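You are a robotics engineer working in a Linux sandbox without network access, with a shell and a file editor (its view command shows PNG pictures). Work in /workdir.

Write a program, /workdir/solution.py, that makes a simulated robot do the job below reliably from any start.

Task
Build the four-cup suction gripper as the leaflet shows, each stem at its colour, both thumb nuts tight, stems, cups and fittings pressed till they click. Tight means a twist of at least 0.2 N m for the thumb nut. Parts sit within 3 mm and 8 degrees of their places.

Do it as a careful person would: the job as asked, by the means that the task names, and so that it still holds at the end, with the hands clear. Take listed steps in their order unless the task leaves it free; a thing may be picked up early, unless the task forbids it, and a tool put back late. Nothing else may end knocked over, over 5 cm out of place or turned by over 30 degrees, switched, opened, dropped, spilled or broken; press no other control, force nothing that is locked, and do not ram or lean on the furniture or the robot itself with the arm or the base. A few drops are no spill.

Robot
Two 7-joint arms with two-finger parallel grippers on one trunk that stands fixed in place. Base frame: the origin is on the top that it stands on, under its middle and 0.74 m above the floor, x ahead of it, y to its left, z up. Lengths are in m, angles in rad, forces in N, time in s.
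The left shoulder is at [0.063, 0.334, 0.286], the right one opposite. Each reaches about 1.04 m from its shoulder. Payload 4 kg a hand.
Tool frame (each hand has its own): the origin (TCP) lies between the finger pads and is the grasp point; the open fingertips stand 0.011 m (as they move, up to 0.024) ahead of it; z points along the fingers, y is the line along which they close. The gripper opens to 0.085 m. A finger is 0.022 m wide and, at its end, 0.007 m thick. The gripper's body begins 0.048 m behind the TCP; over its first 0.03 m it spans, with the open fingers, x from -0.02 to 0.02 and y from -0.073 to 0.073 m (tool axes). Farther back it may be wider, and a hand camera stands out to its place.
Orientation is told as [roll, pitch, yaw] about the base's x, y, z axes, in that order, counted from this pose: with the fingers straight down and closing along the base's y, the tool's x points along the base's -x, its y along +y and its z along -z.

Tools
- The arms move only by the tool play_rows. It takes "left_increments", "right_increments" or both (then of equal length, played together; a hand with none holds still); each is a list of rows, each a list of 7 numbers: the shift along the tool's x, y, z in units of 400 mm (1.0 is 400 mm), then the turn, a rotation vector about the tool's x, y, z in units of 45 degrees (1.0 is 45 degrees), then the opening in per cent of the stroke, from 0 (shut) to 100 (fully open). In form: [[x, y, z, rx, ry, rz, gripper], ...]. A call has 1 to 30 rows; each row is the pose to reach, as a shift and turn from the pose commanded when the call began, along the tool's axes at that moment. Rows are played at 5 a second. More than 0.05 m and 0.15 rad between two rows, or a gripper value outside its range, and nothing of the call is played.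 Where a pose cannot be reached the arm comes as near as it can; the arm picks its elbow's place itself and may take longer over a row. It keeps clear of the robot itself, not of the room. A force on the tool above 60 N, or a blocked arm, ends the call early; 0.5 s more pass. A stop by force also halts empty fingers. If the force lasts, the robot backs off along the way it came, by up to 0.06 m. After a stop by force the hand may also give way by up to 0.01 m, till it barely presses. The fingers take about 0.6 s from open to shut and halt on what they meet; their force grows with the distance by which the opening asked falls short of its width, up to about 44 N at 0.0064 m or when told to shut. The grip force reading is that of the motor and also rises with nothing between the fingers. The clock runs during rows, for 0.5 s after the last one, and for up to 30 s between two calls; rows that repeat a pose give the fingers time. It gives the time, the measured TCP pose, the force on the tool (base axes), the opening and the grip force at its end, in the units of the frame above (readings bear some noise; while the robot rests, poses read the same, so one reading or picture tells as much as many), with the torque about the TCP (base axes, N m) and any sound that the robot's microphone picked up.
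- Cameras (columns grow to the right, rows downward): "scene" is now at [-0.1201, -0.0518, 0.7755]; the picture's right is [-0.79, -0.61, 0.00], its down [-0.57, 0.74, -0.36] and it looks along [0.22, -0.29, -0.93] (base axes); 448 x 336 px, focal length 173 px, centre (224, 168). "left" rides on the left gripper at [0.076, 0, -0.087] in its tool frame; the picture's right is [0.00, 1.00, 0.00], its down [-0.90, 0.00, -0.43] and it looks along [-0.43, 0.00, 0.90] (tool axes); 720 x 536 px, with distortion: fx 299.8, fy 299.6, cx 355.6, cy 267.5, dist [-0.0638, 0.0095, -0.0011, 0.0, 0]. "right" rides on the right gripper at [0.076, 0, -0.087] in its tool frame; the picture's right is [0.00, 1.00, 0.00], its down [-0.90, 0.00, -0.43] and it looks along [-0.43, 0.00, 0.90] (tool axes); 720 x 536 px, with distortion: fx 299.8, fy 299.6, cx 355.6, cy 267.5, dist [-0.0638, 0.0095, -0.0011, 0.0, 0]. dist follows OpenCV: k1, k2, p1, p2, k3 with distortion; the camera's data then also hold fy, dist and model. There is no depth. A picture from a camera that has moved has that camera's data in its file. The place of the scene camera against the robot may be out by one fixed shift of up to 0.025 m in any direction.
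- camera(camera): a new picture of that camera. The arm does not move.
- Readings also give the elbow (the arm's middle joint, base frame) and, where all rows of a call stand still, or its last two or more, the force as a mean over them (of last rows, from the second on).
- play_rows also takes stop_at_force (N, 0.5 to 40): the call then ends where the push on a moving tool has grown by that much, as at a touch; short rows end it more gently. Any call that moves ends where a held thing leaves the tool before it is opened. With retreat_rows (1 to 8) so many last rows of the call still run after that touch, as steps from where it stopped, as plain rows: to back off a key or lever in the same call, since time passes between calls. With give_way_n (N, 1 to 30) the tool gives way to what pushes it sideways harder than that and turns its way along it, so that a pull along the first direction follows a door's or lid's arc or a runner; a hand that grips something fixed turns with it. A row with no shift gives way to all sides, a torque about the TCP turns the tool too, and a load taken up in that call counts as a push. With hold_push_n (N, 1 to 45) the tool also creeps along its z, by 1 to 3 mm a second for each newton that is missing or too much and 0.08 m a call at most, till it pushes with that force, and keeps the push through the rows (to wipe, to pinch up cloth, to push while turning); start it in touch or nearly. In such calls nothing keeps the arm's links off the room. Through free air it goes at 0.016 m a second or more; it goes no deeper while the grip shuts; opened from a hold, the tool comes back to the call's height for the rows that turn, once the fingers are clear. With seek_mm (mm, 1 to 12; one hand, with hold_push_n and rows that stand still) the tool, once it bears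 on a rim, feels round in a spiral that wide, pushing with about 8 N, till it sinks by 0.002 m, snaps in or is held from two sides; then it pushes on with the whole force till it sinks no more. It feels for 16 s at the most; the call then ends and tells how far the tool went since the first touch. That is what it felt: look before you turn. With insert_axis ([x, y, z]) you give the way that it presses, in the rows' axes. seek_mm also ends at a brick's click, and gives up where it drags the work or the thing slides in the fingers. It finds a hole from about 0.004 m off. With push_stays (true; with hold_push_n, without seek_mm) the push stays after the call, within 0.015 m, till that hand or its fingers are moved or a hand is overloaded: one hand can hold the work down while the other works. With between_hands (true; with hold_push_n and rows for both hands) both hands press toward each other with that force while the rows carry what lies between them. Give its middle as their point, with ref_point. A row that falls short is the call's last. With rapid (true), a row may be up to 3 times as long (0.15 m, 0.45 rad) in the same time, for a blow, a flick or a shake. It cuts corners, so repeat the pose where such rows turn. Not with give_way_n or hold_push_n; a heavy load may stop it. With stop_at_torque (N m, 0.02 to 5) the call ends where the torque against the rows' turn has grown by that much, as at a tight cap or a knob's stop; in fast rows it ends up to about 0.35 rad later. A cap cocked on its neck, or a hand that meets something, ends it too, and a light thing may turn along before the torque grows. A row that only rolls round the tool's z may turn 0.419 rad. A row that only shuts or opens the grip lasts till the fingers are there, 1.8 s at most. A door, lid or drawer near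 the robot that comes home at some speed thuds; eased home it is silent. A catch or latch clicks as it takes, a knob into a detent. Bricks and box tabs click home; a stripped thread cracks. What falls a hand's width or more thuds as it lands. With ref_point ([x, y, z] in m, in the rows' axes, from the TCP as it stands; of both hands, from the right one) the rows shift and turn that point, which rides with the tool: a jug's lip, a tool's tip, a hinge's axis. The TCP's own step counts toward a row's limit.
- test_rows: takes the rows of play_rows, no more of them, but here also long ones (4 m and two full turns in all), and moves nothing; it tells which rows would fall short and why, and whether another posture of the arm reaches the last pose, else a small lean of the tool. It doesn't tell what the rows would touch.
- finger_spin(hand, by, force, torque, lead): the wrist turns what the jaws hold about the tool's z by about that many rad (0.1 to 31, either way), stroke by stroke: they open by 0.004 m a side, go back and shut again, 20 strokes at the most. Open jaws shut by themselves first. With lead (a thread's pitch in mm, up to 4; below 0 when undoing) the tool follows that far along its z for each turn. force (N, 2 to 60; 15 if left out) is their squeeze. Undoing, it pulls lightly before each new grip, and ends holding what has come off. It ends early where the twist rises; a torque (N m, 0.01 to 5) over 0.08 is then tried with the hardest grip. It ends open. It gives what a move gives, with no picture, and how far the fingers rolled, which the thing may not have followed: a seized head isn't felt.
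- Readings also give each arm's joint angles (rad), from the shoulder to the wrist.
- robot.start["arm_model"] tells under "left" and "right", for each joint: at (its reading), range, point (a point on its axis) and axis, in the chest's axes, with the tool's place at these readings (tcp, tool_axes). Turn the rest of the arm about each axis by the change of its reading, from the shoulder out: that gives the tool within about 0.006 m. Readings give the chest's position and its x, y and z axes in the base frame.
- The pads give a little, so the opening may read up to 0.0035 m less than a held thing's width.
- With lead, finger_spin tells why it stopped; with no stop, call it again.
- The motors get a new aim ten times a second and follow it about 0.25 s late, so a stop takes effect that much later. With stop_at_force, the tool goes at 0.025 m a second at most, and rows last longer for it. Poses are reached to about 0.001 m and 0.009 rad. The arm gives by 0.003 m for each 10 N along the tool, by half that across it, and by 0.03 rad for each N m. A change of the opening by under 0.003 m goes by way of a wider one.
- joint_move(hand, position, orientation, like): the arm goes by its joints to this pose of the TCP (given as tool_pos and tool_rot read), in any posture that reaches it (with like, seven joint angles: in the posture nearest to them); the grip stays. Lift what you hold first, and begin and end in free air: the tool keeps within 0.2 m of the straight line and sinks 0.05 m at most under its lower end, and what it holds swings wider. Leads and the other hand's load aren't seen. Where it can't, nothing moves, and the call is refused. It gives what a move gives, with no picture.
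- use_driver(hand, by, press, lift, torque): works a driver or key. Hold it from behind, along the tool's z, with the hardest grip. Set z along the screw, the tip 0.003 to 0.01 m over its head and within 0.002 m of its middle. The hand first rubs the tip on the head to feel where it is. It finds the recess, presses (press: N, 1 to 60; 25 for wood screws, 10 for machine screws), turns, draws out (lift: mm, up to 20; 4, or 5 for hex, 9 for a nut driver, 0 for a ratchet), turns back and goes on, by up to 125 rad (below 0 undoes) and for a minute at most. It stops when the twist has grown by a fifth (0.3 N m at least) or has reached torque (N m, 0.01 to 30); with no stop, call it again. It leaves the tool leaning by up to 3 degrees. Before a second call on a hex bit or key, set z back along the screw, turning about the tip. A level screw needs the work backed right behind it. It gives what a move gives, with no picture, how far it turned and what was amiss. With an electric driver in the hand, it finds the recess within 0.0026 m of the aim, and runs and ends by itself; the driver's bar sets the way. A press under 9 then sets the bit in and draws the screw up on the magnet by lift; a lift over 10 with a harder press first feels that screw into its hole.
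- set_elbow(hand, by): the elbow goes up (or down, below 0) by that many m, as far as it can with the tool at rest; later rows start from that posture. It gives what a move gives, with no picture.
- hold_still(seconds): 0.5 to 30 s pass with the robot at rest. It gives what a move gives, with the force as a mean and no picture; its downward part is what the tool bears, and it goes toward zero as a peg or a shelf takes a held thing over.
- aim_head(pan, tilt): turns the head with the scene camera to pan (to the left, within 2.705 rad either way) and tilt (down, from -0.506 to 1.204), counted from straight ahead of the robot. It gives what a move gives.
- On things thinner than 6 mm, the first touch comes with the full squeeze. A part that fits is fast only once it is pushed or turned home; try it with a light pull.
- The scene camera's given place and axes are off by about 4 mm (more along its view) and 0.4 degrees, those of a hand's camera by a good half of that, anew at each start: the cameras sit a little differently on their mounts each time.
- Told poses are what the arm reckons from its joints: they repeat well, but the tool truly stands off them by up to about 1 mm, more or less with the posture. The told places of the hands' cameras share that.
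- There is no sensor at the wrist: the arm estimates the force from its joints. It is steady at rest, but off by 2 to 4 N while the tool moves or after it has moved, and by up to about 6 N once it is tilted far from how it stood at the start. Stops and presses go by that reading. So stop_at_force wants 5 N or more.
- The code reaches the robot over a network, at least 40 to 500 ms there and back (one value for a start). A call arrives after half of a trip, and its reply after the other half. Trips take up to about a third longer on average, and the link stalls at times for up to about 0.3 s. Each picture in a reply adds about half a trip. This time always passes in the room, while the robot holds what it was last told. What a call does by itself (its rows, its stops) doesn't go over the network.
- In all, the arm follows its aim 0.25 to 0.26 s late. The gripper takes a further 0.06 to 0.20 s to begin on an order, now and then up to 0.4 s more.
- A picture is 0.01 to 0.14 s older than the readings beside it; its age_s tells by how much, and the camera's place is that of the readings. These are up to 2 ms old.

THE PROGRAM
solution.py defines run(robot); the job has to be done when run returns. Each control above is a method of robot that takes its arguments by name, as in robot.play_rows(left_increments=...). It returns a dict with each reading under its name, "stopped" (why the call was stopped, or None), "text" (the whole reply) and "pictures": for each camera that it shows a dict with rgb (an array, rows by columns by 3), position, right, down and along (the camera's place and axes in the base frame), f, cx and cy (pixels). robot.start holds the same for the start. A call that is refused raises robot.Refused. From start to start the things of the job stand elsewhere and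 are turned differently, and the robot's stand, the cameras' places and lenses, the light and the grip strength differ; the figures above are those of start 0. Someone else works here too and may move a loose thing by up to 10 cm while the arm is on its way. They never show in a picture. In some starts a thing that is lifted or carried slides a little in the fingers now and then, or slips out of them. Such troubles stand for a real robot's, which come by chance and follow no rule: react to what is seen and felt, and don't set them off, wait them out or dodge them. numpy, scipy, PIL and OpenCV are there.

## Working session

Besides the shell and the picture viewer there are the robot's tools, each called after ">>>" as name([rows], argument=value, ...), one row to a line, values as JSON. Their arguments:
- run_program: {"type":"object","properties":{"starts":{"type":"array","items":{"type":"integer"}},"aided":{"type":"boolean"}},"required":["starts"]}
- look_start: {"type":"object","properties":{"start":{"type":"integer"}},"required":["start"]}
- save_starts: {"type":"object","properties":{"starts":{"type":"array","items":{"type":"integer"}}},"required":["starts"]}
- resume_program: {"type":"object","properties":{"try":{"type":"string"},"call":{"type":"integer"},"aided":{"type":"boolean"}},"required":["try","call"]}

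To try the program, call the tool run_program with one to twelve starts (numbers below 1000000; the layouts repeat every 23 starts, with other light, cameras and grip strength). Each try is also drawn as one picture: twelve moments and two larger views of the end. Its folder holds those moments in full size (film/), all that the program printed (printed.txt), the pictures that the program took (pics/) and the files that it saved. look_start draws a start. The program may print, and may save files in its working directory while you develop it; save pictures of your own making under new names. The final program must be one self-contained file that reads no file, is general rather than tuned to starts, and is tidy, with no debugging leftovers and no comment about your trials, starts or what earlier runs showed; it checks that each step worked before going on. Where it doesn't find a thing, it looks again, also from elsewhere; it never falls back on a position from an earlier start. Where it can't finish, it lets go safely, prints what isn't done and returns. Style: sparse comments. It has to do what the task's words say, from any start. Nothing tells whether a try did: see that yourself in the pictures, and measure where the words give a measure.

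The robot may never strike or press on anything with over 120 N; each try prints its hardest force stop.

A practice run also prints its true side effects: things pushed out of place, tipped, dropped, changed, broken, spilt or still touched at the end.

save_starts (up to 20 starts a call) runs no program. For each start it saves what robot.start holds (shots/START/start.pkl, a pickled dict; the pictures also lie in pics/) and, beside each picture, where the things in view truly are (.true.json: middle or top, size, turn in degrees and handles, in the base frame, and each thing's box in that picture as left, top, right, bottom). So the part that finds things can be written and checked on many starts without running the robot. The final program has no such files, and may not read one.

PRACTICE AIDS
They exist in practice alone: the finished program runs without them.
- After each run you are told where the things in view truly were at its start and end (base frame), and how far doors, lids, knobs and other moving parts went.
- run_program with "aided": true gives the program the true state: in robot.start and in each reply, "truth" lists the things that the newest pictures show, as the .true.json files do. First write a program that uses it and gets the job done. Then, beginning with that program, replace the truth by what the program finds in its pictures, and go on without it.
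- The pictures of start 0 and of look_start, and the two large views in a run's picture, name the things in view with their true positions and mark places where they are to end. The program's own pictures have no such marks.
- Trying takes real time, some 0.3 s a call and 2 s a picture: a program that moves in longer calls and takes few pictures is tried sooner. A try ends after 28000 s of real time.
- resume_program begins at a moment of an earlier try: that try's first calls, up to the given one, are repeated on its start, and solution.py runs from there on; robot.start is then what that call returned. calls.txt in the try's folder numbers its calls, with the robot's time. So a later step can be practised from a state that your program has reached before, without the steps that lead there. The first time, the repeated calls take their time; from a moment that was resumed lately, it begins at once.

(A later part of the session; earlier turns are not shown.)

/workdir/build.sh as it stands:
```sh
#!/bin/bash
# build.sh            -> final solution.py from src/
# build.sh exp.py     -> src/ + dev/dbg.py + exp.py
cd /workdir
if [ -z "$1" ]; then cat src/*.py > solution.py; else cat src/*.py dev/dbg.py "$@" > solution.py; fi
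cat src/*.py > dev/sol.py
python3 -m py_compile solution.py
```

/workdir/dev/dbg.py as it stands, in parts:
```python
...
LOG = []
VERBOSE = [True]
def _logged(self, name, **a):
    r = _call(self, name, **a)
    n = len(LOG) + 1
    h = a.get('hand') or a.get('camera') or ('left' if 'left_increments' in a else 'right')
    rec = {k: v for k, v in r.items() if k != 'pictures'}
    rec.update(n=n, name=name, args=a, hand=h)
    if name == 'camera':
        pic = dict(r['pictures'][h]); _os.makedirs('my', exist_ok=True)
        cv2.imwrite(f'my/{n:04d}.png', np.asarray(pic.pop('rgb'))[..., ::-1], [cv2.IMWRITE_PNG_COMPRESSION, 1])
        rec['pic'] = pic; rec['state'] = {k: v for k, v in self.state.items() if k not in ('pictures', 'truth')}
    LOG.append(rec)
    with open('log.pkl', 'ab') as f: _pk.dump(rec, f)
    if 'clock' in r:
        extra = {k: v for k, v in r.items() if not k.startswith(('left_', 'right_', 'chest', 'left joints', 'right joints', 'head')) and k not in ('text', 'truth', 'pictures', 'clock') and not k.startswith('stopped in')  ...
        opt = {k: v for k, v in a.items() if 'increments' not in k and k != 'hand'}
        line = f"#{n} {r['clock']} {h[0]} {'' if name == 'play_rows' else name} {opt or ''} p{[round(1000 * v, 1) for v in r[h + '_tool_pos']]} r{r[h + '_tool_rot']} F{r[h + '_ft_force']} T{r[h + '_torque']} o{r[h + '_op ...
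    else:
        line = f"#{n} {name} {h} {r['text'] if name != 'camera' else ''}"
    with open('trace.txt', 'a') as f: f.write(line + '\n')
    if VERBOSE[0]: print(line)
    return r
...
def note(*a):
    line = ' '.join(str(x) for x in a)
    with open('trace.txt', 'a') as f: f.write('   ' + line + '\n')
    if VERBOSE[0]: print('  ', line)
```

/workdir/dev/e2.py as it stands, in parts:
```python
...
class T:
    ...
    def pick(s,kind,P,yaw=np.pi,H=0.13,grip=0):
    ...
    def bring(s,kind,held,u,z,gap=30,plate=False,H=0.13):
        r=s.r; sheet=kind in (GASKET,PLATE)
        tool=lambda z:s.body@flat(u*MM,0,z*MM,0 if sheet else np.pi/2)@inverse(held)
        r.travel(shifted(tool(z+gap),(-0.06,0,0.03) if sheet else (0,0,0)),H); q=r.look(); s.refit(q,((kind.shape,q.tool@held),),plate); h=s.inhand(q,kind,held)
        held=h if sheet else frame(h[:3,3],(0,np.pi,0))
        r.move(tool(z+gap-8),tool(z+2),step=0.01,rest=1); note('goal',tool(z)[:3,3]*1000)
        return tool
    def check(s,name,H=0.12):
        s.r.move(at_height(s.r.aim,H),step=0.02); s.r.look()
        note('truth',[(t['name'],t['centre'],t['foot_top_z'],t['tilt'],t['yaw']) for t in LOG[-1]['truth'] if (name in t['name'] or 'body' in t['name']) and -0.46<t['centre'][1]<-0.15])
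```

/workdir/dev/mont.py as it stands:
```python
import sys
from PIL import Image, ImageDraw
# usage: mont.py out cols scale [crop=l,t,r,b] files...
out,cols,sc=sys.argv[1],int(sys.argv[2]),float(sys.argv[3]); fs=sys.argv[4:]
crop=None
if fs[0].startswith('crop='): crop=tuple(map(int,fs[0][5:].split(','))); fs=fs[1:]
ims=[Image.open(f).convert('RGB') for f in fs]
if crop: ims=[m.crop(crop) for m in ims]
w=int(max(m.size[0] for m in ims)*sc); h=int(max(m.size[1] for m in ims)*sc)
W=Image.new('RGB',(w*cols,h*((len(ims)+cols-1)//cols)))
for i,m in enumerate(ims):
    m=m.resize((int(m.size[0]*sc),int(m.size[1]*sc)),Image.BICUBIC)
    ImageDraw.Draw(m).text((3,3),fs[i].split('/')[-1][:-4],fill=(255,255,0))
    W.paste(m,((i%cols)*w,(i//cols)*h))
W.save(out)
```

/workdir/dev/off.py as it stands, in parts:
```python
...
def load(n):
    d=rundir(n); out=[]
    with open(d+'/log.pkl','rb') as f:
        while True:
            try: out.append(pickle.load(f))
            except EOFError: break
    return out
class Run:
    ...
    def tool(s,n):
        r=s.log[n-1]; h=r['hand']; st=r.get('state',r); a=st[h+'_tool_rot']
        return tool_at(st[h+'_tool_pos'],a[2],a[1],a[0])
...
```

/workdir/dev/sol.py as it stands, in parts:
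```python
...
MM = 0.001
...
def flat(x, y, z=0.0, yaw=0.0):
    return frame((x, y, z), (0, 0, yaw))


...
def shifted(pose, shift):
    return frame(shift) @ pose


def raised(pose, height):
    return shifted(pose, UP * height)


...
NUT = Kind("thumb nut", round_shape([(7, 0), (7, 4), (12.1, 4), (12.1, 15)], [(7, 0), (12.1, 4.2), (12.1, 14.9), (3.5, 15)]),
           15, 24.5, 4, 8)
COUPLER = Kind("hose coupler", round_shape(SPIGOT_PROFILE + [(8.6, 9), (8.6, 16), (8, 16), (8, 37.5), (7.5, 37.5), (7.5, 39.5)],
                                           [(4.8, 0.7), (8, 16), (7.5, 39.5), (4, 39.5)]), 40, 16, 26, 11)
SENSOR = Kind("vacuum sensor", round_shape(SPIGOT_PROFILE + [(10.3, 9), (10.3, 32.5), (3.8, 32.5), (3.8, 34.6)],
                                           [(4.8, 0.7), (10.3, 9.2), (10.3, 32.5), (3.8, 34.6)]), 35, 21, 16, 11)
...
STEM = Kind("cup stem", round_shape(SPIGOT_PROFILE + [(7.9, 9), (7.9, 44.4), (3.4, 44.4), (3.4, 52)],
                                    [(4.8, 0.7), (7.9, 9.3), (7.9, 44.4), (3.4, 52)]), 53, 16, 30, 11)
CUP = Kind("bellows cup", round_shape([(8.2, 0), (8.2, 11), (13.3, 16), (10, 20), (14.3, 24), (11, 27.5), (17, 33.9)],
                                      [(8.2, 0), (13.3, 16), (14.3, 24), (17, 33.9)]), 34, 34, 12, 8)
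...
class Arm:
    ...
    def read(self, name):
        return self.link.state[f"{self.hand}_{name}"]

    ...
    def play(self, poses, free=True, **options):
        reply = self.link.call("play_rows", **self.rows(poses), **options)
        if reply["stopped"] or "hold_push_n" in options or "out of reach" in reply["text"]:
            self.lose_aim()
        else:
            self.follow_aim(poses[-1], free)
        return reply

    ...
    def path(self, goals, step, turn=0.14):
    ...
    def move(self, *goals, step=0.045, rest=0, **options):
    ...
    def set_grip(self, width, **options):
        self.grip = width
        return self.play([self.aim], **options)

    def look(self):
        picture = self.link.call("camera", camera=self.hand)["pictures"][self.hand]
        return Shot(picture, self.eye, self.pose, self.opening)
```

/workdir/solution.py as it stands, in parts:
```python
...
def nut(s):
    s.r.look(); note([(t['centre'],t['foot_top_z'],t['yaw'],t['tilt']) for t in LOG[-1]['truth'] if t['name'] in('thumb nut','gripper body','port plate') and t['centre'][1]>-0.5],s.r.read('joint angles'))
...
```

```bash
cd /workdir
cat > dev/e3.py <<'E'
def st(s,name):
    s.r.look(); note([(t['name'],t['centre'],t['foot_top_z'],t['yaw'],t['tilt']) for t in LOG[-1]['truth'] if name in t['name'] and -0.15>t['centre'][1]>-0.5],s.r.read('joint angles'))
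def run(robot):
    s=T(robot); r=s.r; VERBOSE[0]=False
    r.set_grip(0.04); r.move(raised(r.aim,0.05))
    for kind,P,u,z,depth in ((COUPLER,flat(.267,-.07,.011),-128,34,9),(SENSOR,flat(.267,0,.011),0,48,9),(STEM,flat(.122,.03,.011),-96,48,9),(CUP,flat(.194,-.03,.008),-96,48+44,8)):
        held=s.pick(kind,P,H=0.14,grip=0); tool=s.bring(kind,held,u,z,H=0.14,plate=True)
        VERBOSE[0]=True
        r.move(tool(z-depth-3),step=0.0015,stop_at_force=6); st(s,kind.name)
        for f in (10,15,20,25,30):
            q=r.play([r.aim]*5,hold_push_n=f)
            if 'click' in q['text']: break
        st(s,kind.name)
        r.move(raised(r.aim,0.008),step=0.001,stop_at_force=f+5,free=False); st(s,kind.name)
        VERBOSE[0]=False
        r.set_grip(kind.width*MM+0.012); s.check(kind.name,H=0.17)
E
./build.sh dev/e2.py dev/e3.py
```

```text
(no output)
```

>>> resume_program(try="014_start8", call=165, aided=true)

```text
start 8: the program ran to its end; ended at 431 s after 86 calls; force stops 0; side effects: none; picture: runs/015_start8/film.png
truly, at the start (base frame, m): gripper body middle [0.208, -0.311, 0.03], turned 99.0 degrees; filter plug middle [0.247, -0.725, 0.015], turned -90.0 degrees; filter plug middle [0.29, -0.695, 0.015], turned -90.0 degrees; filter plug middle [0.29, -0.545, 0.015], turned -90.0 degrees; filter plug middle [0.247, -0.515, 0.015], turned -90.0 degrees; gasket middle [0.196, -0.62, 0.022], turned 90.0 degrees; port plate middle [0.114, -0.62, 0.025], turned 90.0 degrees; thumb nut middle [0.248, -0.65, 0.016], turned -90.0 degrees; thumb nut middle [0.248, -0.59, 0.016], turned -90.0 degrees; hose coupler middle [0.267, -0.07, 0.031], turned 90.0 degrees; vacuum sensor middle [0.267, 0.0, 0.029], turned 90.0 degrees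; brass silencer middle [0.267, 0.07, 0.033], turned 90.0 degrees; red cup stem middle [0.122, 0.03, 0.038], turned 90.0 degrees; green cup stem middle [0.122, 0.09, 0.038], turned 90.0 degrees; bellows cup middle [0.194, -0.09, 0.025], turned -90.0 degrees; bellows cup middle [0.194, -0.03, 0.025], turned -90.0 degrees
truly, at the end (base frame, m): gripper body middle [0.316, -0.309, 0.03], turned 90.0 degrees; filter plug middle [0.247, -0.725, 0.015], turned -90.0 degrees; filter plug middle [0.29, -0.695, 0.015], turned -90.0 degrees; filter plug middle [0.317, -0.341, 0.027], turned -93.0 degrees; gasket middle [0.317, -0.309, 0.037], turned 90.0 degrees; port plate middle [0.317, -0.309, 0.043], turned 90.0 degrees; thumb nut middle [0.248, -0.65, 0.016], turned -90.0 degrees; thumb nut middle [0.317, -0.373, 0.056], turned -121.0 degrees; hose coupler middle [0.317, -0.437, 0.047], turned 90.0 degrees; vacuum sensor middle [0.317, -0.309, 0.057], turned 90.0 degrees; brass silencer middle [0.267, 0.07, 0.033], turned 90.0 degrees; red cup stem middle [0.317, -0.405, 0.066], turned 90.0 degrees; yellow cup stem middle [0.122, -0.09, 0.038], turned 90.0 degrees; green cup stem middle [0.122, 0.09, 0.038], turned 90.0 degrees; blue cup stem middle [0.122, -0.03, 0.038], turned 90.0 degrees; bellows cup middle [0.194, -0.09, 0.025], turned -90.0 degrees
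2, 2.344, 1.026, 0.899, -0.864]
#55 383.0 r  {'hold_push_n': 10} p[317.8, -405.7, 93.7] r[-0.003, -0.002, -3.142] F[-5.9, 2.3, 9.8] T[-0.06, -0.02, -0.06] o0.016 g31.8 
#56 384.7 r  {'hold_push_n': 15} p[317.8, -405.7, 93.7] r[-0.002, -0.004, -3.142] F[-6.3, 1.7, 16.4] T[0.0, 0.17, -0.06] o0.016 g31.5 
#57 386.5 r  {'hold_push_n': 20} p[317.9, -405.6, 92.5] r[-0.002, -0.002, 3.142] F[-5.1, 0.6, 17.3] T[-0.07, 0.07, -0.06] o0.016 g31.3 
#58 388.2 r  {'hold_push_n': 25} p[318.6, -405.6, 88.9] r[-0.002, 0.002, -3.14] F[-3.8, 2.2, 22.9] T[-0.13, 0.16, -0.03] o0.016 g31.6 
#59 390.0 r  {'hold_push_n': 30} p[319.3, -405.5, 83.1] r[0.0, 0.002, 3.142] F[-2.2, 0.1, 23.6] T[-0.21, 0.14, -0.05] o0.016 g31.9 
#60 camera right 
   [('red cup stem', [0.317, -0.405, 0.066], [0.04, 0.093], 90.0, 0)] [-1.148, 0.773, -1.283, 2.354, 1.072, 0.867, -0.899]
#61 392.8 r  {'stop_at_force': 35} p[319.3, -405.6, 83.1] r[-0.002, 0.004, 3.142] F[2.9, 0.9, -0.1] T[-0.24, 0.1, -0.08] o0.016 g32.4 
#62 camera right 
   [('red cup stem', [0.317, -0.405, 0.066], [0.04, 0.093], 90.0, 0)] [-1.152, 0.771, -1.283, 2.356, 1.072, 0.864, -0.895]
#74 415.0 r  {'stop_at_force': 6} p[317.2, -405.3, 120.1] r[0.002, -0.003, 3.14] F[-0.5, -1.5, 0.5] T[-0.02, -0.16, 0.06] o0.0336 g31.7 {'stopped': "stopped in row 9 (right hand): the force on the tool changed by as much as was asked; the commanded pose now lies on the row's line, as far along as the tool got", 'heard': 'snap, pop'}
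#75 camera right 
   [] [-1.234, 0.668, -1.372, 2.307, 0.883, 0.909, -0.733]
#76 417.2 r  {'hold_push_n': 10} p[317.8, -405.3, 119.9] r[0.004, -0.003, 3.14] F[-1.4, -0.9, 8.7] T[-0.11, 0.08, -0.02] o0.0336 g31.9 
#77 419.0 r  {'hold_push_n': 15} p[318.0, -405.4, 119.8] r[0.002, 0.0, 3.14] F[-1.3, -0.3, 15.0] T[-0.12, -0.08, -0.13] o0.0336 g31.7 
#78 420.7 r  {'hold_push_n': 20} p[318.2, -405.3, 119.8] r[0.003, 0.0, 3.14] F[-2.2, -1.5, 19.8] T[0.1, -0.07, -0.11] o0.0336 g31.7 
#79 422.5 r  {'hold_push_n': 25} p[319.2, -405.0, 119.6] r[0.005, 0.002, 3.14] F[-1.9, -1.7, 25.7] T[0.08, -0.07, -0.09] o0.0336 g31.9 
#80 424.2 r  {'hold_push_n': 30} p[319.3, -404.8, 119.0] r[0.005, 0.004, 3.142] F[-1.6, -2.6, 28.0] T[0.28, -0.07, -0.02] o0.0336 g32.6 
#81 camera right 
   [] [-1.223, 0.663, -1.361, 2.309, 0.89, 0.897, -0.738]
#82 427.2 r  {'stop_at_force': 35} p[318.8, -405.1, 119.1] r[0.002, 0.0, 3.14] F[0.4, -0.5, 9.0] T[-0.05, -0.01, -0.1] o0.0336 g32.1 
#83 camera right 
   [] [-1.229, 0.665, -1.363, 2.307, 0.885, 0.899, -0.731]
```

```bash
cd /workdir; cut -c1-260 runs/015_start8/trace.txt
```

```text
#1 296.9 r   p[316.7, -373.2, 75.3] r[-0.002, -0.003, 2.881] F[-0.5, 0.1, -0.8] T[-0.17, 0.14, -0.04] o0.0405 g0.3 
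#2 298.0 r   p[316.8, -373.4, 126.0] r[-0.002, 0.0, 2.881] F[-1.0, 0.8, -1.0] T[-0.35, -0.01, -0.13] o0.0405 g0.0 
#3 301.1 r   p[265.9, -69.3, 100.6] r[0.005, -0.004, 3.142] F[-0.6, -0.4, -1.0] T[0.05, -0.05, -0.01] o0.0296 g0.0 
#4 camera right 
   part hose coupler 0.68 [-0.0441 -0.1391  0.    ] [ 0.267  -0.0701  0.011 ]
#5 303.4 r   p[266.2, -70.6, 61.1] r[0.0, 0.002, 3.14] F[-1.1, -0.7, 0.8] T[0.08, 0.18, 0.14] o0.0296 g0.1 
#6 304.5 r   p[266.3, -70.6, 62.2] r[0.0, 0.002, 3.14] F[-0.3, 0.1, 0.9] T[-0.03, 0.23, -0.06] o0.0167 g31.3 
   held [ 0.5528 -0.462  51.2012]
#7 305.9 r   p[266.8, -70.3, 81.3] r[0.0, 0.002, 3.14] F[-0.4, -2.5, 0.3] T[0.46, 0.13, -0.04] o0.0167 g31.7 
#8 309.6 r   p[317.1, -436.7, 114.8] r[0.0, 0.002, 3.14] F[-0.5, -0.1, 0.0] T[0.08, 0.04, -0.08] o0.0167 g31.1 
#9 camera right 
   body 0.91 [-0.2304  0.0698  0.32   -2.6619] [ 0.3169 -0.3092  0.0003] 89.84748474245268
   inhand 0.65 [-0.074  -0.1844  0.5391 -7.3761 -7.0036 -0.0689]
   expect [ 0.3177 -0.4367  0.0836] [([0.318, -0.437, 0.084], 1)]
#10 311.9 r   p[317.0, -436.8, 87.5] r[0.0, 0.002, 3.14] F[-1.5, -0.8, 2.0] T[0.21, -0.08, 0.05] o0.0167 g32.0 
   goal [ 316.3434 -437.1688   86.0625]
#11 313.5 r  {'stop_at_force': 6} p[317.0, -436.9, 85.2] r[0.0, 0.0, 3.14] F[-1.5, 0.1, 2.9] T[0.08, 0.1, 0.02] o0.0167 g31.8 {'stopped': "stopped in row 4 (right hand): the force on the tool changed by as much as was asked; the commanded pose now lies on the 
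#12 camera right 
   [('hose coupler', [0.318, -0.437, 0.054], [0.034, 0.074], 90.0, 1)] [-1.292, 0.991, -1.496, 2.327, 1.168, 1.134, -0.923]
#13 315.7 r  {'hold_push_n': 10} p[316.5, -437.0, 81.3] r[0.0, -0.002, 3.14] F[-2.8, -0.2, 0.7] T[0.03, 0.12, 0.04] o0.0167 g31.7 
#14 317.4 r  {'hold_push_n': 15} p[315.8, -436.8, 76.4] r[0.0, -0.002, 3.14] F[-6.8, -1.6, 14.0] T[0.32, 0.07, -0.01] o0.0167 g31.6 {'heard': 'snap'}
#15 319.2 r  {'hold_push_n': 20} p[315.9, -436.8, 76.4] r[0.002, -0.002, 3.14] F[-8.2, -1.5, 20.3] T[0.29, 0.04, -0.02] o0.0167 g32.1 
#16 320.9 r  {'hold_push_n': 25} p[316.7, -437.0, 74.4] r[0.0, 0.002, 3.142] F[-6.2, 0.8, 22.2] T[0.21, 0.08, -0.09] o0.0167 g32.1 
#17 322.7 r  {'hold_push_n': 30} p[317.1, -437.0, 72.3] r[0.0, 0.0, 3.14] F[-6.3, 0.2, 31.0] T[0.15, 0.22, -0.08] o0.0167 g32.0 
#18 camera right 
   [('hose coupler', [0.317, -0.437, 0.046], [0.026, 0.066], 90.0, 0)] [-1.271, 1.009, -1.45, 2.34, 1.215, 1.11, -0.951]
#19 325.7 r  {'stop_at_force': 35} p[317.1, -437.0, 72.3] r[-0.002, 0.0, 3.14] F[-2.1, 0.0, 7.8] T[0.12, 0.15, -0.2] o0.0167 g32.2 
#20 camera right 
   [('hose coupler', [0.317, -0.437, 0.046], [0.026, 0.066], 90.0, 0)] [-1.272, 1.007, -1.45, 2.339, 1.211, 1.108, -0.949]
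#21 327.7 r   p[317.1, -437.0, 72.2] r[-0.002, 0.0, 3.14] F[-0.7, -0.9, 0.4] T[0.17, -0.03, -0.14] o0.0279 g0.1 
#22 329.5 r   p[317.4, -437.0, 168.6] r[-0.002, 0.002, 3.14] F[0.5, 0.0, -0.7] T[-0.14, 0.07, -0.23] o0.0279 g0.1 
#23 camera right 
   truth [('gripper body', [0.316, -0.309, 0.03], [0.0, 0.061], 0, 90.0), ('hose coupler', [0.317, -0.437, 0.046], [0.026, 0.066], 0, 90.0)]
#24 334.2 r   p[266.8, -0.0, 94.9] r[0.002, -0.002, 3.14] F[-1.5, 0.2, 0.1] T[-0.19, -0.06, -0.06] o0.0348 g0.0 
#25 camera right 
   part vacuum sensor 0.88 [0.099  0.0871 0.    ] [0.2671 0.0001 0.011 ]
#26 336.4 r   p[266.5, 0.2, 50.5] r[0.0, -0.002, 3.14] F[-0.8, -0.2, -0.9] T[0.0, -0.02, -0.03] o0.0348 g0.0 
#27 337.8 r   p[266.5, 0.1, 50.5] r[0.0, -0.002, 3.14] F[-1.3, 0.2, -1.0] T[-0.02, -0.1, -0.1] o0.0207 g32.0 
   held [ 0.678   0.012  39.4987]
#28 339.1 r   p[267.3, 0.1, 70.6] r[0.0, -0.002, 3.142] F[-0.9, -0.3, -1.1] T[-0.03, -0.19, -0.06] o0.0207 g31.9 
#29 342.5 r   p[316.8, -309.8, 117.3] r[0.002, -0.002, 3.142] F[1.7, 1.6, -0.1] T[-0.38, 0.33, -0.05] o0.0207 g32.0 
#30 camera right 
   body 0.87 [-0.6726  0.4937  0.0122  1.763 ] [ 0.3164 -0.3099  0.0003] 89.94849956015689
   inhand 0.77 [ -0.0568  -0.257    0.7425  -3.1585 -34.5854  -0.1031]
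   expect [ 0.3174 -0.3098  0.0953] [([0.318, -0.309, 0.096], 0)]
#31 344.7 r   p[316.6, -309.8, 90.5] r[0.0, -0.002, 3.142] F[-0.2, 1.0, 0.5] T[-0.11, 0.09, -0.11] o0.0207 g31.5 
   goal [ 316.5571 -310.0909   88.5839]
#32 346.5 r  {'stop_at_force': 6} p[316.4, -310.0, 86.6] r[0.0, -0.004, 3.14] F[-2.3, 0.3, 1.5] T[-0.01, -0.05, -0.15] o0.0207 g32.5 {'stopped': "stopped in row 5 (right hand): the force on the tool changed by as much as was asked; the commanded pose now lies 
#33 camera right 
   [('vacuum sensor', [0.317, -0.31, 0.065], [0.047, 0.083], 90.0, 0)] [-0.805, 0.745, -1.299, 2.384, 1.047, 0.853, -1.258]
#34 348.7 r  {'hold_push_n': 10} p[315.7, -309.6, 78.7] r[-0.002, -0.005, -3.141] F[-3.7, 0.7, -0.6] T[0.23, -0.05, -0.12] o0.0207 g31.3 {'heard': 'snap'}
#35 350.4 r  {'hold_push_n': 15} p[315.7, -309.6, 78.7] r[-0.002, -0.004, -3.14] F[-4.1, -0.1, 12.0] T[0.17, -0.01, -0.13] o0.0207 g31.7 
#36 352.2 r  {'hold_push_n': 20} p[315.6, -309.5, 78.7] r[0.0, -0.004, -3.14] F[-4.3, -0.6, 18.4] T[0.17, 0.14, -0.06] o0.0207 g31.8 
#37 353.9 r  {'hold_push_n': 25} p[315.6, -309.5, 78.6] r[0.002, -0.003, -3.14] F[-5.2, -1.4, 25.0] T[0.12, 0.17, -0.08] o0.0207 g31.8 
#38 355.7 r  {'hold_push_n': 30} p[315.8, -309.5, 77.2] r[0.002, -0.002, -3.142] F[-6.2, -0.8, 26.4] T[0.04, 0.05, -0.16] o0.0207 g31.5 
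#39 camera right 
   [('vacuum sensor', [0.317, -0.309, 0.057], [0.04, 0.075], 90.0, 0)] [-0.771, 0.754, -1.251, 2.398, 1.093, 0.822, -1.295]
#40 358.5 r  {'stop_at_force': 35} p[315.9, -309.5, 77.2] r[0.002, -0.003, -3.14] F[-3.6, 1.1, 4.0] T[0.03, 0.03, -0.18] o0.0207 g31.8 
#41 camera right 
   [('vacuum sensor', [0.317, -0.309, 0.057], [0.04, 0.075], 90.0, 0)] [-0.773, 0.754, -1.251, 2.396, 1.089, 0.822, -1.29]
#42 360.7 r   p[315.9, -309.5, 77.2] r[0.001, -0.002, 3.142] F[-0.8, -0.4, 0.0] T[0.03, 0.0, -0.17] o0.0336 g0.2 
#43 362.5 r   p[315.5, -310.6, 168.6] r[0.001, -0.002, 3.142] F[0.2, 0.7, -0.5] T[-0.14, 0.14, -0.27] o0.0336 g0.0 
#44 camera right 
   truth [('gripper body', [0.316, -0.309, 0.03], [0.0, 0.061], 0, 90.0), ('vacuum sensor', [0.316, -0.309, 0.057], [0.04, 0.075], 0, 90.0)]
#45 366.5 r   p[122.4, 30.1, 114.0] r[0.0, 0.003, 3.14] F[-0.8, -1.6, 0.6] T[0.17, -0.07, -0.04] o0.0304 g0.0 
#46 camera right 
   part cup stem 0.69 [0.0274 0.1876 0.    ] [0.122  0.0302 0.011 ]
#47 368.9 r   p[123.0, 30.2, 65.1] r[0.0, 0.003, 3.14] F[-0.5, -0.8, 1.5] T[0.04, 0.14, 0.06] o0.0304 g0.1 
#48 370.2 r   p[123.1, 30.2, 65.2] r[0.0, 0.003, 3.14] F[-0.7, -0.5, 1.2] T[0.0, 0.06, 0.05] o0.016 g32.1 
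   held [-1.2352  0.0141 54.1965]
#49 371.6 r   p[122.7, 30.0, 85.7] r[0.0, 0.003, 3.138] F[1.1, -0.3, -1.4] T[0.04, 0.35, -0.22] o0.016 g32.0 
#50 375.9 r   p[318.0, -405.7, 131.7] r[-0.004, 0.0, 3.141] F[-0.6, -0.2, -0.3] T[-0.09, -0.02, 0.13] o0.016 g31.6 
#51 camera right 
   body 0.82 [ 0.2536 -0.5216  0.153  -0.0839] [ 0.317  -0.3096  0.0005] 89.94369237008105
   inhand 0.74 [ 0.3041 -0.2551  0.1927  9.211  -9.8853  0.1657]
   expect [ 0.3168 -0.4056  0.104 ] [([0.317, -0.405, 0.104], 1)]
#52 378.0 r   p[318.4, -406.0, 104.5] r[-0.004, 0.0, 3.141] F[-0.9, -1.0, 1.2] T[0.11, -0.03, 0.01] o0.016 g31.8 
   goal [ 318.1503 -406.2384  102.8589]
#53 380.8 r  {'stop_at_force': 6} p[317.7, -405.7, 93.7] r[-0.002, 0.0, 3.141] F[-2.7, 1.2, -0.2] T[-0.11, -0.12, -0.06] o0.016 g31.9 {'stopped': "stopped in row 10 (right hand): the force on the tool changed by as much as was asked; the commanded pose now lie
#54 camera right 
   [('red cup stem', [0.317, -0.405, 0.066], [0.04, 0.093], 90.0, 0)] [-1.183, 0.763, -1.332, 2.344, 1.026, 0.899, -0.864]
#55 383.0 r  {'hold_push_n': 10} p[317.8, -405.7, 93.7] r[-0.003, -0.002, -3.142] F[-5.9, 2.3, 9.8] T[-0.06, -0.02, -0.06] o0.016 g31.8 
#56 384.7 r  {'hold_push_n': 15} p[317.8, -405.7, 93.7] r[-0.002, -0.004, -3.142] F[-6.3, 1.7, 16.4] T[0.0, 0.17, -0.06] o0.016 g31.5 
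#57 386.5 r  {'hold_push_n': 20} p[317.9, -405.6, 92.5] r[-0.002, -0.002, 3.142] F[-5.1, 0.6, 17.3] T[-0.07, 0.07, -0.06] o0.016 g31.3 
#58 388.2 r  {'hold_push_n': 25} p[318.6, -405.6, 88.9] r[-0.002, 0.002, -3.14] F[-3.8, 2.2, 22.9] T[-0.13, 0.16, -0.03] o0.016 g31.6 
#59 390.0 r  {'hold_push_n': 30} p[319.3, -405.5, 83.1] r[0.0, 0.002, 3.142] F[-2.2, 0.1, 23.6] T[-0.21, 0.14, -0.05] o0.016 g31.9 
#60 camera right 
   [('red cup stem', [0.317, -0.405, 0.066], [0.04, 0.093], 90.0, 0)] [-1.148, 0.773, -1.283, 2.354, 1.072, 0.867, -0.899]
#61 392.8 r  {'stop_at_force': 35} p[319.3, -405.6, 83.1] r[-0.002, 0.004, 3.142] F[2.9, 0.9, -0.1] T[-0.24, 0.1, -0.08] o0.016 g32.4 
#62 camera right 
   [('red cup stem', [0.317, -0.405, 0.066], [0.04, 0.093], 90.0, 0)] [-1.152, 0.771, -1.283, 2.356, 1.072, 0.864, -0.895]
#63 394.4 r   p[317.9, -406.1, 83.4] r[0.0, 0.004, 3.142] F[-0.8, 0.1, -0.3] T[-0.38, -0.03, -0.05] o0.0279 g0.1 {'heard': 'pop'}
#64 396.1 r   p[318.5, -405.7, 169.4] r[-0.002, 0.005, -3.142] F[-0.1, -0.3, -0.9] T[0.07, 0.17, -0.1] o0.0283 g0.1 
#65 camera right 
   truth [('gripper body', [0.316, -0.309, 0.03], [0.0, 0.061], 0, 90.0), ('red cup stem', [0.317, -0.405, 0.066], [0.04, 0.093], 0, 90.0)]
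#66 400.8 r   p[193.9, -30.0, 92.4] r[-0.002, -0.002, 3.14] F[0.3, 0.1, 0.2] T[0.0, 0.22, -0.13] o0.0485 g0.0 
#67 camera right 
   part bellows cup 0.85 [ 0.0205  0.0288 -0.    ] [ 0.194 -0.03   0.008]
#68 403.2 r   p[193.7, -30.4, 43.2] r[0.002, -0.003, 3.14] F[-0.2, 1.5, -0.9] T[-0.34, 0.2, -0.05] o0.0485 g0.1 
#69 405.0 r   p[194.0, -30.3, 43.4] r[0.002, -0.003, 3.14] F[-0.7, 1.6, -1.2] T[-0.35, 0.09, -0.09] o0.0336 g30.9 
   held [ 0.1262 -0.3997 35.3991]
#70 406.4 r   p[194.2, -30.1, 63.0] r[0.002, -0.003, 3.14] F[-0.9, 0.3, -1.9] T[-0.07, 0.02, -0.19] o0.0336 g31.9 
#71 410.2 r   p[317.1, -405.6, 157.6] r[0.002, -0.003, 3.14] F[-1.7, 0.1, -1.6] T[-0.2, -0.02, 0.01] o0.0336 g31.6 
#72 camera right 
   body 0.78 [ 0.4815 -0.316  -0.2512 -0.3453] [ 0.3173 -0.3092  0.0002] 89.92390754571936
   inhand 0.85 [ 0.1759 -0.2369  0.1547  1.4931  1.9165 -0.0132]
   expect [ 0.3172 -0.4056  0.1392] []
#73 412.4 r   p[316.7, -405.4, 129.7] r[0.0, -0.003, 3.14] F[-1.7, -0.4, -0.6] T[-0.13, -0.47, 0.14] o0.0336 g31.7 
   goal [ 316.8097 -405.4298  127.7874]
#74 415.0 r  {'stop_at_force': 6} p[317.2, -405.3, 120.1] r[0.002, -0.003, 3.14] F[-0.5, -1.5, 0.5] T[-0.02, -0.16, 0.06] o0.0336 g31.7 {'stopped': "stopped in row 9 (right hand): the force on the tool changed by as much as was asked; the commanded pose now li
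#75 camera right 
   [] [-1.234, 0.668, -1.372, 2.307, 0.883, 0.909, -0.733]
#76 417.2 r  {'hold_push_n': 10} p[317.8, -405.3, 119.9] r[0.004, -0.003, 3.14] F[-1.4, -0.9, 8.7] T[-0.11, 0.08, -0.02] o0.0336 g31.9 
#77 419.0 r  {'hold_push_n': 15} p[318.0, -405.4, 119.8] r[0.002, 0.0, 3.14] F[-1.3, -0.3, 15.0] T[-0.12, -0.08, -0.13] o0.0336 g31.7 
#78 420.7 r  {'hold_push_n': 20} p[318.2, -405.3, 119.8] r[0.003, 0.0, 3.14] F[-2.2, -1.5, 19.8] T[0.1, -0.07, -0.11] o0.0336 g31.7 
#79 422.5 r  {'hold_push_n': 25} p[319.2, -405.0, 119.6] r[0.005, 0.002, 3.14] F[-1.9, -1.7, 25.7] T[0.08, -0.07, -0.09] o0.0336 g31.9 
#80 424.2 r  {'hold_push_n': 30} p[319.3, -404.8, 119.0] r[0.005, 0.004, 3.142] F[-1.6, -2.6, 28.0] T[0.28, -0.07, -0.02] o0.0336 g32.6 
#81 camera right 
   [] [-1.223, 0.663, -1.361, 2.309, 0.89, 0.897, -0.738]
#82 427.2 r  {'stop_at_force': 35} p[318.8, -405.1, 119.1] r[0.002, 0.0, 3.14] F[0.4, -0.5, 9.0] T[-0.05, -0.01, -0.1] o0.0336 g32.1 
#83 camera right 
   [] [-1.229, 0.665, -1.363, 2.307, 0.885, 0.899, -0.731]
#84 429.2 r   p[318.3, -405.4, 119.2] r[0.002, 0.0, 3.14] F[-0.1, 0.6, 0.9] T[-0.13, 0.03, -0.04] o0.0464 g0.0 
#85 430.6 r   p[317.0, -405.2, 167.0] r[0.003, 0.002, 3.14] F[1.6, -0.4, 0.7] T[0.0, 0.31, -0.24] o0.0464 g0.0 
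#86 camera right 
   truth [('gripper body', [0.316, -0.309, 0.03], [0.0, 0.061], 0, 90.0)]
```

```bash
cd /workdir && python3 - <<'E'
import sys; sys.path.insert(0,'/workdir/dev')
from off import *
for n in (9,11,12,13,14,15):
  for r in load(n):
    if r.get('heard'): print(n,r['n'],r['clock'],r['heard'],[l for l in r['text'].split('\n') if 'heard' in l])
L=load(15)
print(L[52]['text'])
for k in (75,81,86): print([t for t in L[k-1]['truth'] if 'cup' in t['name']])
E
python3 - <<'E'
p='/workdir/dev/dbg.py'; s=open(p).read()
s=s.replace("        opt = {k","        if extra.get('stopped'): extra['stopped'] = extra['stopped'].replace('stopped in ', '').replace(' (right hand)', '').replace('the force on the tool changed by as much as was asked', 'force').replace('the torque grew by the amount asked', 'torque').split('; the commanded pose')[0]\n        opt = {k")
open(p,'w').write(s)
E
python3 dev/mont.py /tmp/m.png 3 2 crop=230,180,490,440 runs/015_start8/my/00{51,54,62,72,75,86}.png
```

```text
15 14 317.4 snap ['heard: snap']
15 34 348.7 snap ['heard: snap']
15 53 380.8 snap ['heard: snap']
15 63 394.4 pop ['heard: pop']
15 74 415.0 snap, pop ['heard: snap, pop']
clock: 380.8
left_tool_pos: [0.4498, 0.3497, 0.2486]
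left_tool_rot: [-0.002, 0.004, 1.569]
left_ft_force: [1.1, 2.2, 1.0]
left_torque: [-0.41, 0.23, 0.05]
left_opening: 0.0847
left_grip_force: 0.1
left_joint angles: [0.284, 0.262, 0.435, 1.772, -0.126, 1.134, 1.761]
left_elbow: [0.169, 0.3039, 0.6917]
right_tool_pos: [0.3177, -0.4057, 0.0937]
right_tool_rot: [-0.002, 0.0, 3.141]
right_ft_force: [-2.7, 1.2, -0.2]
right_torque: [-0.11, -0.12, -0.06]
right_opening: 0.016
right_grip_force: 31.9
right_joint angles: [-1.183, 0.763, -1.332, 2.344, 1.026, 0.899, -0.864]
right_elbow: [0.159, -0.5989, 0.5941]
right joints allow a turn about the tool's z of: [5.061, -4.363]
chest position: [-0.0001, -0.0002, 0.2859]
chest axes: [[1.0, 0.0, 0.0], [0.0, 1.0, 0.0], [0.0, 0.0, 1.0]]
head pan, tilt: [-0.716, 1.173]
heard: snap
stopped in row 10 (right hand): the force on the tool changed by as much as was asked; the commanded pose now lies on the row's line, as far along as the tool got
[{'name': 'red cup stem', 'centre': [0.317, -0.405, 0.066], 'size': [0.016, 0.016, 0.053], 'yaw': 90.0, 'tilt': 0, 'foot_top_z': [0.039, 0.093]}, {'name': 'yellow cup stem', 'centre': [0.122, -0.09, 0.038], 'size': [0.016, 0.016, 0.053], 'yaw': 90.0, 'tilt': 0, 'foot_top_z': [0.011, 0.064]}, {'name': 'green cup stem', 'centre': [0.122, 0.09, 0.038], 'size': [0.016, 0.016, 0.053], 'yaw': 90.0, 'tilt': 0, 'foot_top_z': [0.011, 0.064]}, {'name': 'blue cup stem', 'centre': [0.122, -0.03, 0.038], 'size': [0.016, 0.016, 0.053], 'yaw': 90.0, 'tilt': 0, 'foot_top_z': [0.011, 0.064]}, {'name': 'bellows cup', 'centre': [0.194, -0.09, 0.025], 'size': [0.034, 0.034, 0.034], 'yaw': -90.0, 'tilt': 0, 'foot_top_z': [0.008, 0.042]}]
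[{'name': 'red cup stem', 'centre': [0.318, -0.405, 0.066], 'size': [0.016, 0.016, 0.053], 'yaw': 90.0, 'tilt': 2, 'foot_top_z': [0.039, 0.093]}, {'name': 'yellow cup stem', 'centre': [0.122, -0.09, 0.038], 'size': [0.016, 0.016, 0.053], 'yaw': 90.0, 'tilt': 0, 'foot_top_z': [0.011, 0.064]}, {'name': 'green cup stem', 'centre': [0.122, 0.09, 0.038], 'size': [0.016, 0.016, 0.053], 'yaw': 90.0, 'tilt': 0, 'foot_top_z': [0.011, 0.064]}, {'name': 'blue cup stem', 'centre': [0.122, -0.03, 0.038], 'size': [0.016, 0.016, 0.053], 'yaw': 90.0, 'tilt': 0, 'foot_top_z': [0.011, 0.064]}, {'name': 'bellows cup', 'centre': [0.194, -0.09, 0.025], 'size': [0.034, 0.034, 0.034], 'yaw': -90.0, 'tilt': 0, 'foot_top_z': [0.008, 0.042]}]
[{'name': 'red cup stem', 'centre': [0.317, -0.405, 0.066], 'size': [0.016, 0.016, 0.053], 'yaw': 90.0, 'tilt': 0, 'foot_top_z': [0.039, 0.092]}, {'name': 'yellow cup stem', 'centre': [0.122, -0.09, 0.038], 'size': [0.016, 0.016, 0.053], 'yaw': 90.0, 'tilt': 0, 'foot_top_z': [0.011, 0.064]}, {'name': 'green cup stem', 'centre': [0.122, 0.09, 0.038], 'size': [0.016, 0.016, 0.053], 'yaw': 90.0, 'tilt': 0, 'foot_top_z': [0.011, 0.064]}, {'name': 'blue cup stem', 'centre': [0.122, -0.03, 0.038], 'size': [0.016, 0.016, 0.053], 'yaw': 90.0, 'tilt': 0, 'foot_top_z': [0.011, 0.064]}, {'name': 'bellows cup', 'centre': [0.194, -0.09, 0.025], 'size': [0.034, 0.034, 0.034], 'yaw': -90.0, 'tilt': 0, 'foot_top_z': [0.008, 0.042]}]
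```

View /tmp/m.png

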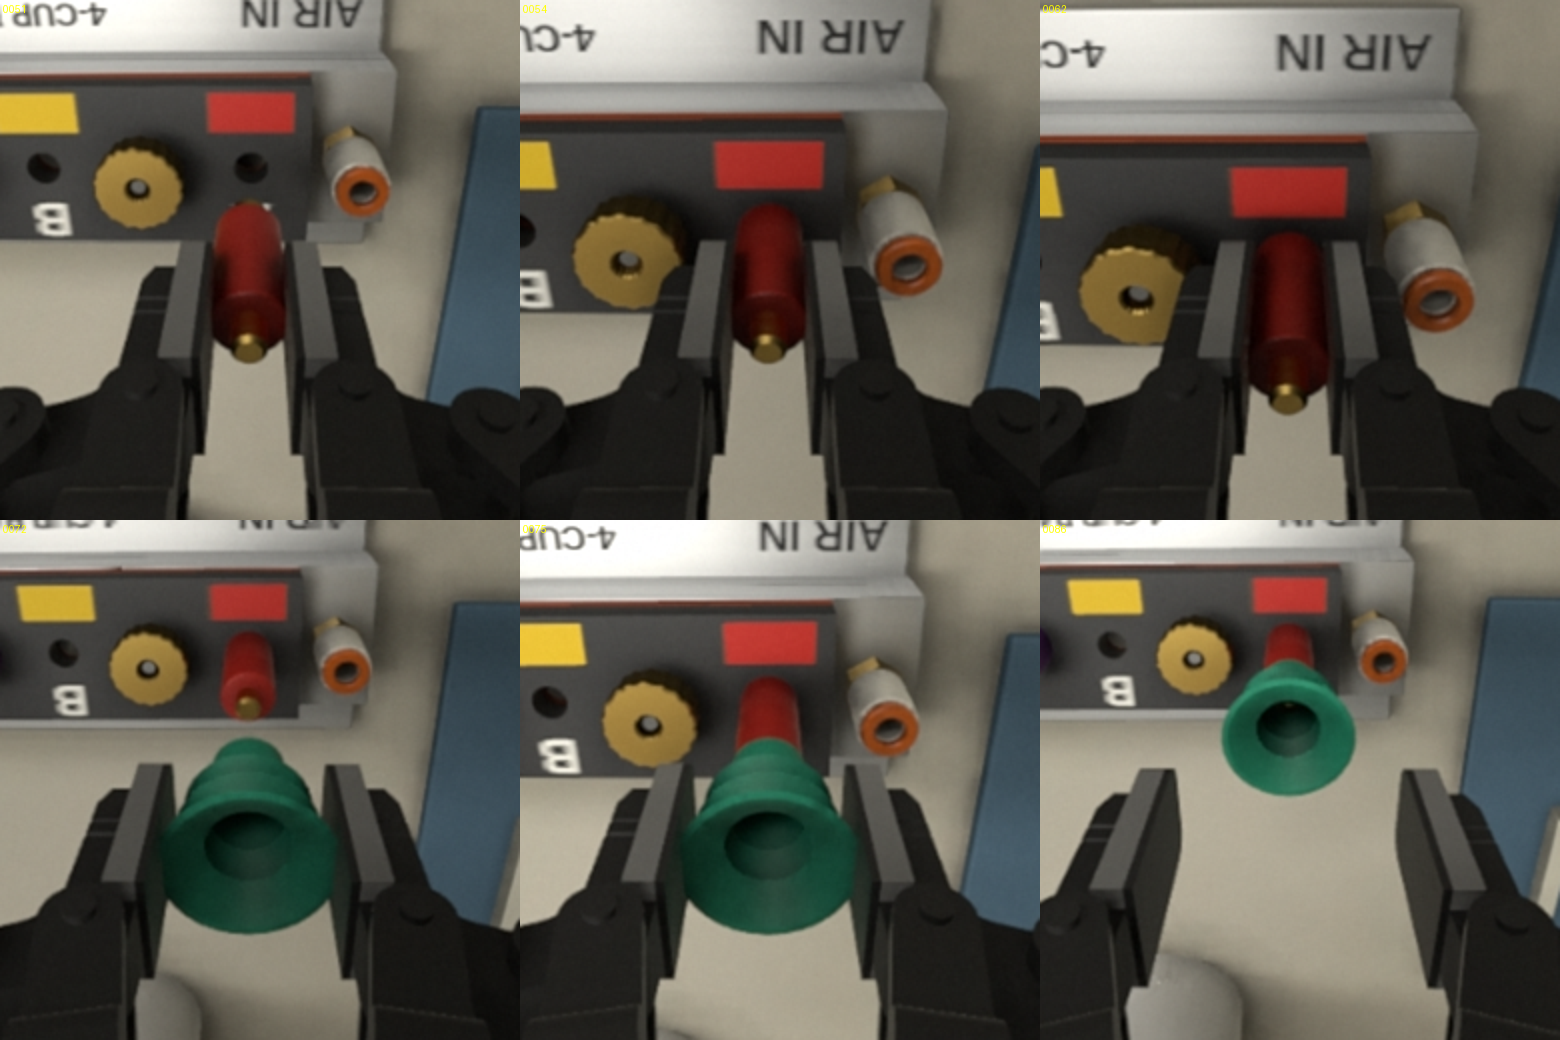

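```bash
cd /workdir
cat > dev/e3.py <<'E'
def st(s,name):
    s.r.look(); note([(t['name'],t['centre'],t['foot_top_z'],t['yaw'],t['tilt']) for t in LOG[-1]['truth'] if name in t['name'] and -0.15>t['centre'][1]>-0.5])
def until(r,d,n,word):
    for i in range(n):
        q=r.play([shifted(r.aim,np.array(d)*MM)],free=False)
        if word in (q.get('heard') or ''): return True
def tests(s,w):
    r=s.r; top=r.aim
    r.move(raised(top,-7*MM),step=0.0015,free=False)
    note('in'); until(r,(0,0,-.7),12,'snap'); seat=r.aim
    note('pull'); until(r,(0,0,1),14,'pop')
    note('again'); r.move(raised(seat,-2*MM),step=0.0015,free=False)
    note('out and in'); r.move(top,step=0.003,free=False); r.move(raised(seat,-2*MM),step=0.0015,free=False)
    note('side x'); until(r,(.5,0,0),6,'pop')
    note('out and in'); r.move(seat,top,step=0.003,free=False); r.move(raised(seat,-2*MM),step=0.0015,free=False)
    note('side y'); until(r,(0,.5,0),6,'pop')
    note('out and in'); r.move(seat,top,step=0.003,free=False); r.move(raised(seat,-2*MM),step=0.0015,free=False)
    r.set_grip(w); st(s,'stem')
def run(robot):
    s=T(robot); r=s.r; VERBOSE[0]=False
    tests(s,0.028)
    kind,P,u,z=CUP,flat(.194,-.03,.008),-96,48+44
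    held=s.pick(kind,P,H=0.15,grip=0); tool=s.bring(kind,held,u,z,H=0.14,plate=True)
    tests(s,0.046)
E
./build.sh dev/e2.py dev/e3.py
```

```text
(no output)
```

>>> resume_program(try="015_start8", call=217, aided=true)

```text
start 8: the program ran to its end; ended at 482 s after 80 calls; force stops 0; side effects: none; picture: runs/016_start8/film.png
truly, at the start (base frame, m): gripper body middle [0.208, -0.311, 0.03], turned 99.0 degrees; filter plug middle [0.247, -0.725, 0.015], turned -90.0 degrees; filter plug middle [0.29, -0.695, 0.015], turned -90.0 degrees; filter plug middle [0.29, -0.545, 0.015], turned -90.0 degrees; filter plug middle [0.247, -0.515, 0.015], turned -90.0 degrees; gasket middle [0.196, -0.62, 0.022], turned 90.0 degrees; port plate middle [0.114, -0.62, 0.025], turned 90.0 degrees; thumb nut middle [0.248, -0.65, 0.016], turned -90.0 degrees; thumb nut middle [0.248, -0.59, 0.016], turned -90.0 degrees; hose coupler middle [0.267, -0.07, 0.031], turned 90.0 degrees; vacuum sensor middle [0.267, 0.0, 0.029], turned 90.0 degrees; brass silencer middle [0.267, 0.07, 0.033], turned 90.0 degrees; red cup stem middle [0.122, 0.03, 0.038], turned 90.0 degrees; green cup stem middle [0.122, 0.09, 0.038], turned 90.0 degrees; bellows cup middle [0.194, -0.09, 0.025], turned -90.0 degrees; bellows cup middle [0.194, -0.03, 0.025], turned -90.0 degrees
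truly, at the end (base frame, m): gripper body middle [0.317, -0.309, 0.03], turned 90.0 degrees; filter plug middle [0.247, -0.725, 0.015], turned -90.0 degrees; filter plug middle [0.29, -0.695, 0.015], turned -90.0 degrees; filter plug middle [0.317, -0.341, 0.027], turned -93.0 degrees; gasket middle [0.317, -0.309, 0.037], turned 90.0 degrees; port plate middle [0.317, -0.309, 0.043], turned 90.0 degrees; thumb nut middle [0.248, -0.65, 0.016], turned -90.0 degrees; thumb nut middle [0.317, -0.373, 0.056], turned -121.0 degrees; hose coupler middle [0.317, -0.437, 0.046], turned 90.0 degrees; vacuum sensor middle [0.317, -0.309, 0.057], turned 90.0 degrees; brass silencer middle [0.267, 0.07, 0.033], turned 90.0 degrees; red cup stem middle [0.317, -0.405, 0.066], turned 90.0 degrees; yellow cup stem middle [0.122, -0.09, 0.038], turned 90.0 degrees; green cup stem middle [0.122, 0.09, 0.038], turned 90.0 degrees; blue cup stem middle [0.122, -0.03, 0.038], turned 90.0 degrees; bellows cup middle [0.194, -0.09, 0.025], turned -90.0 degrees
```

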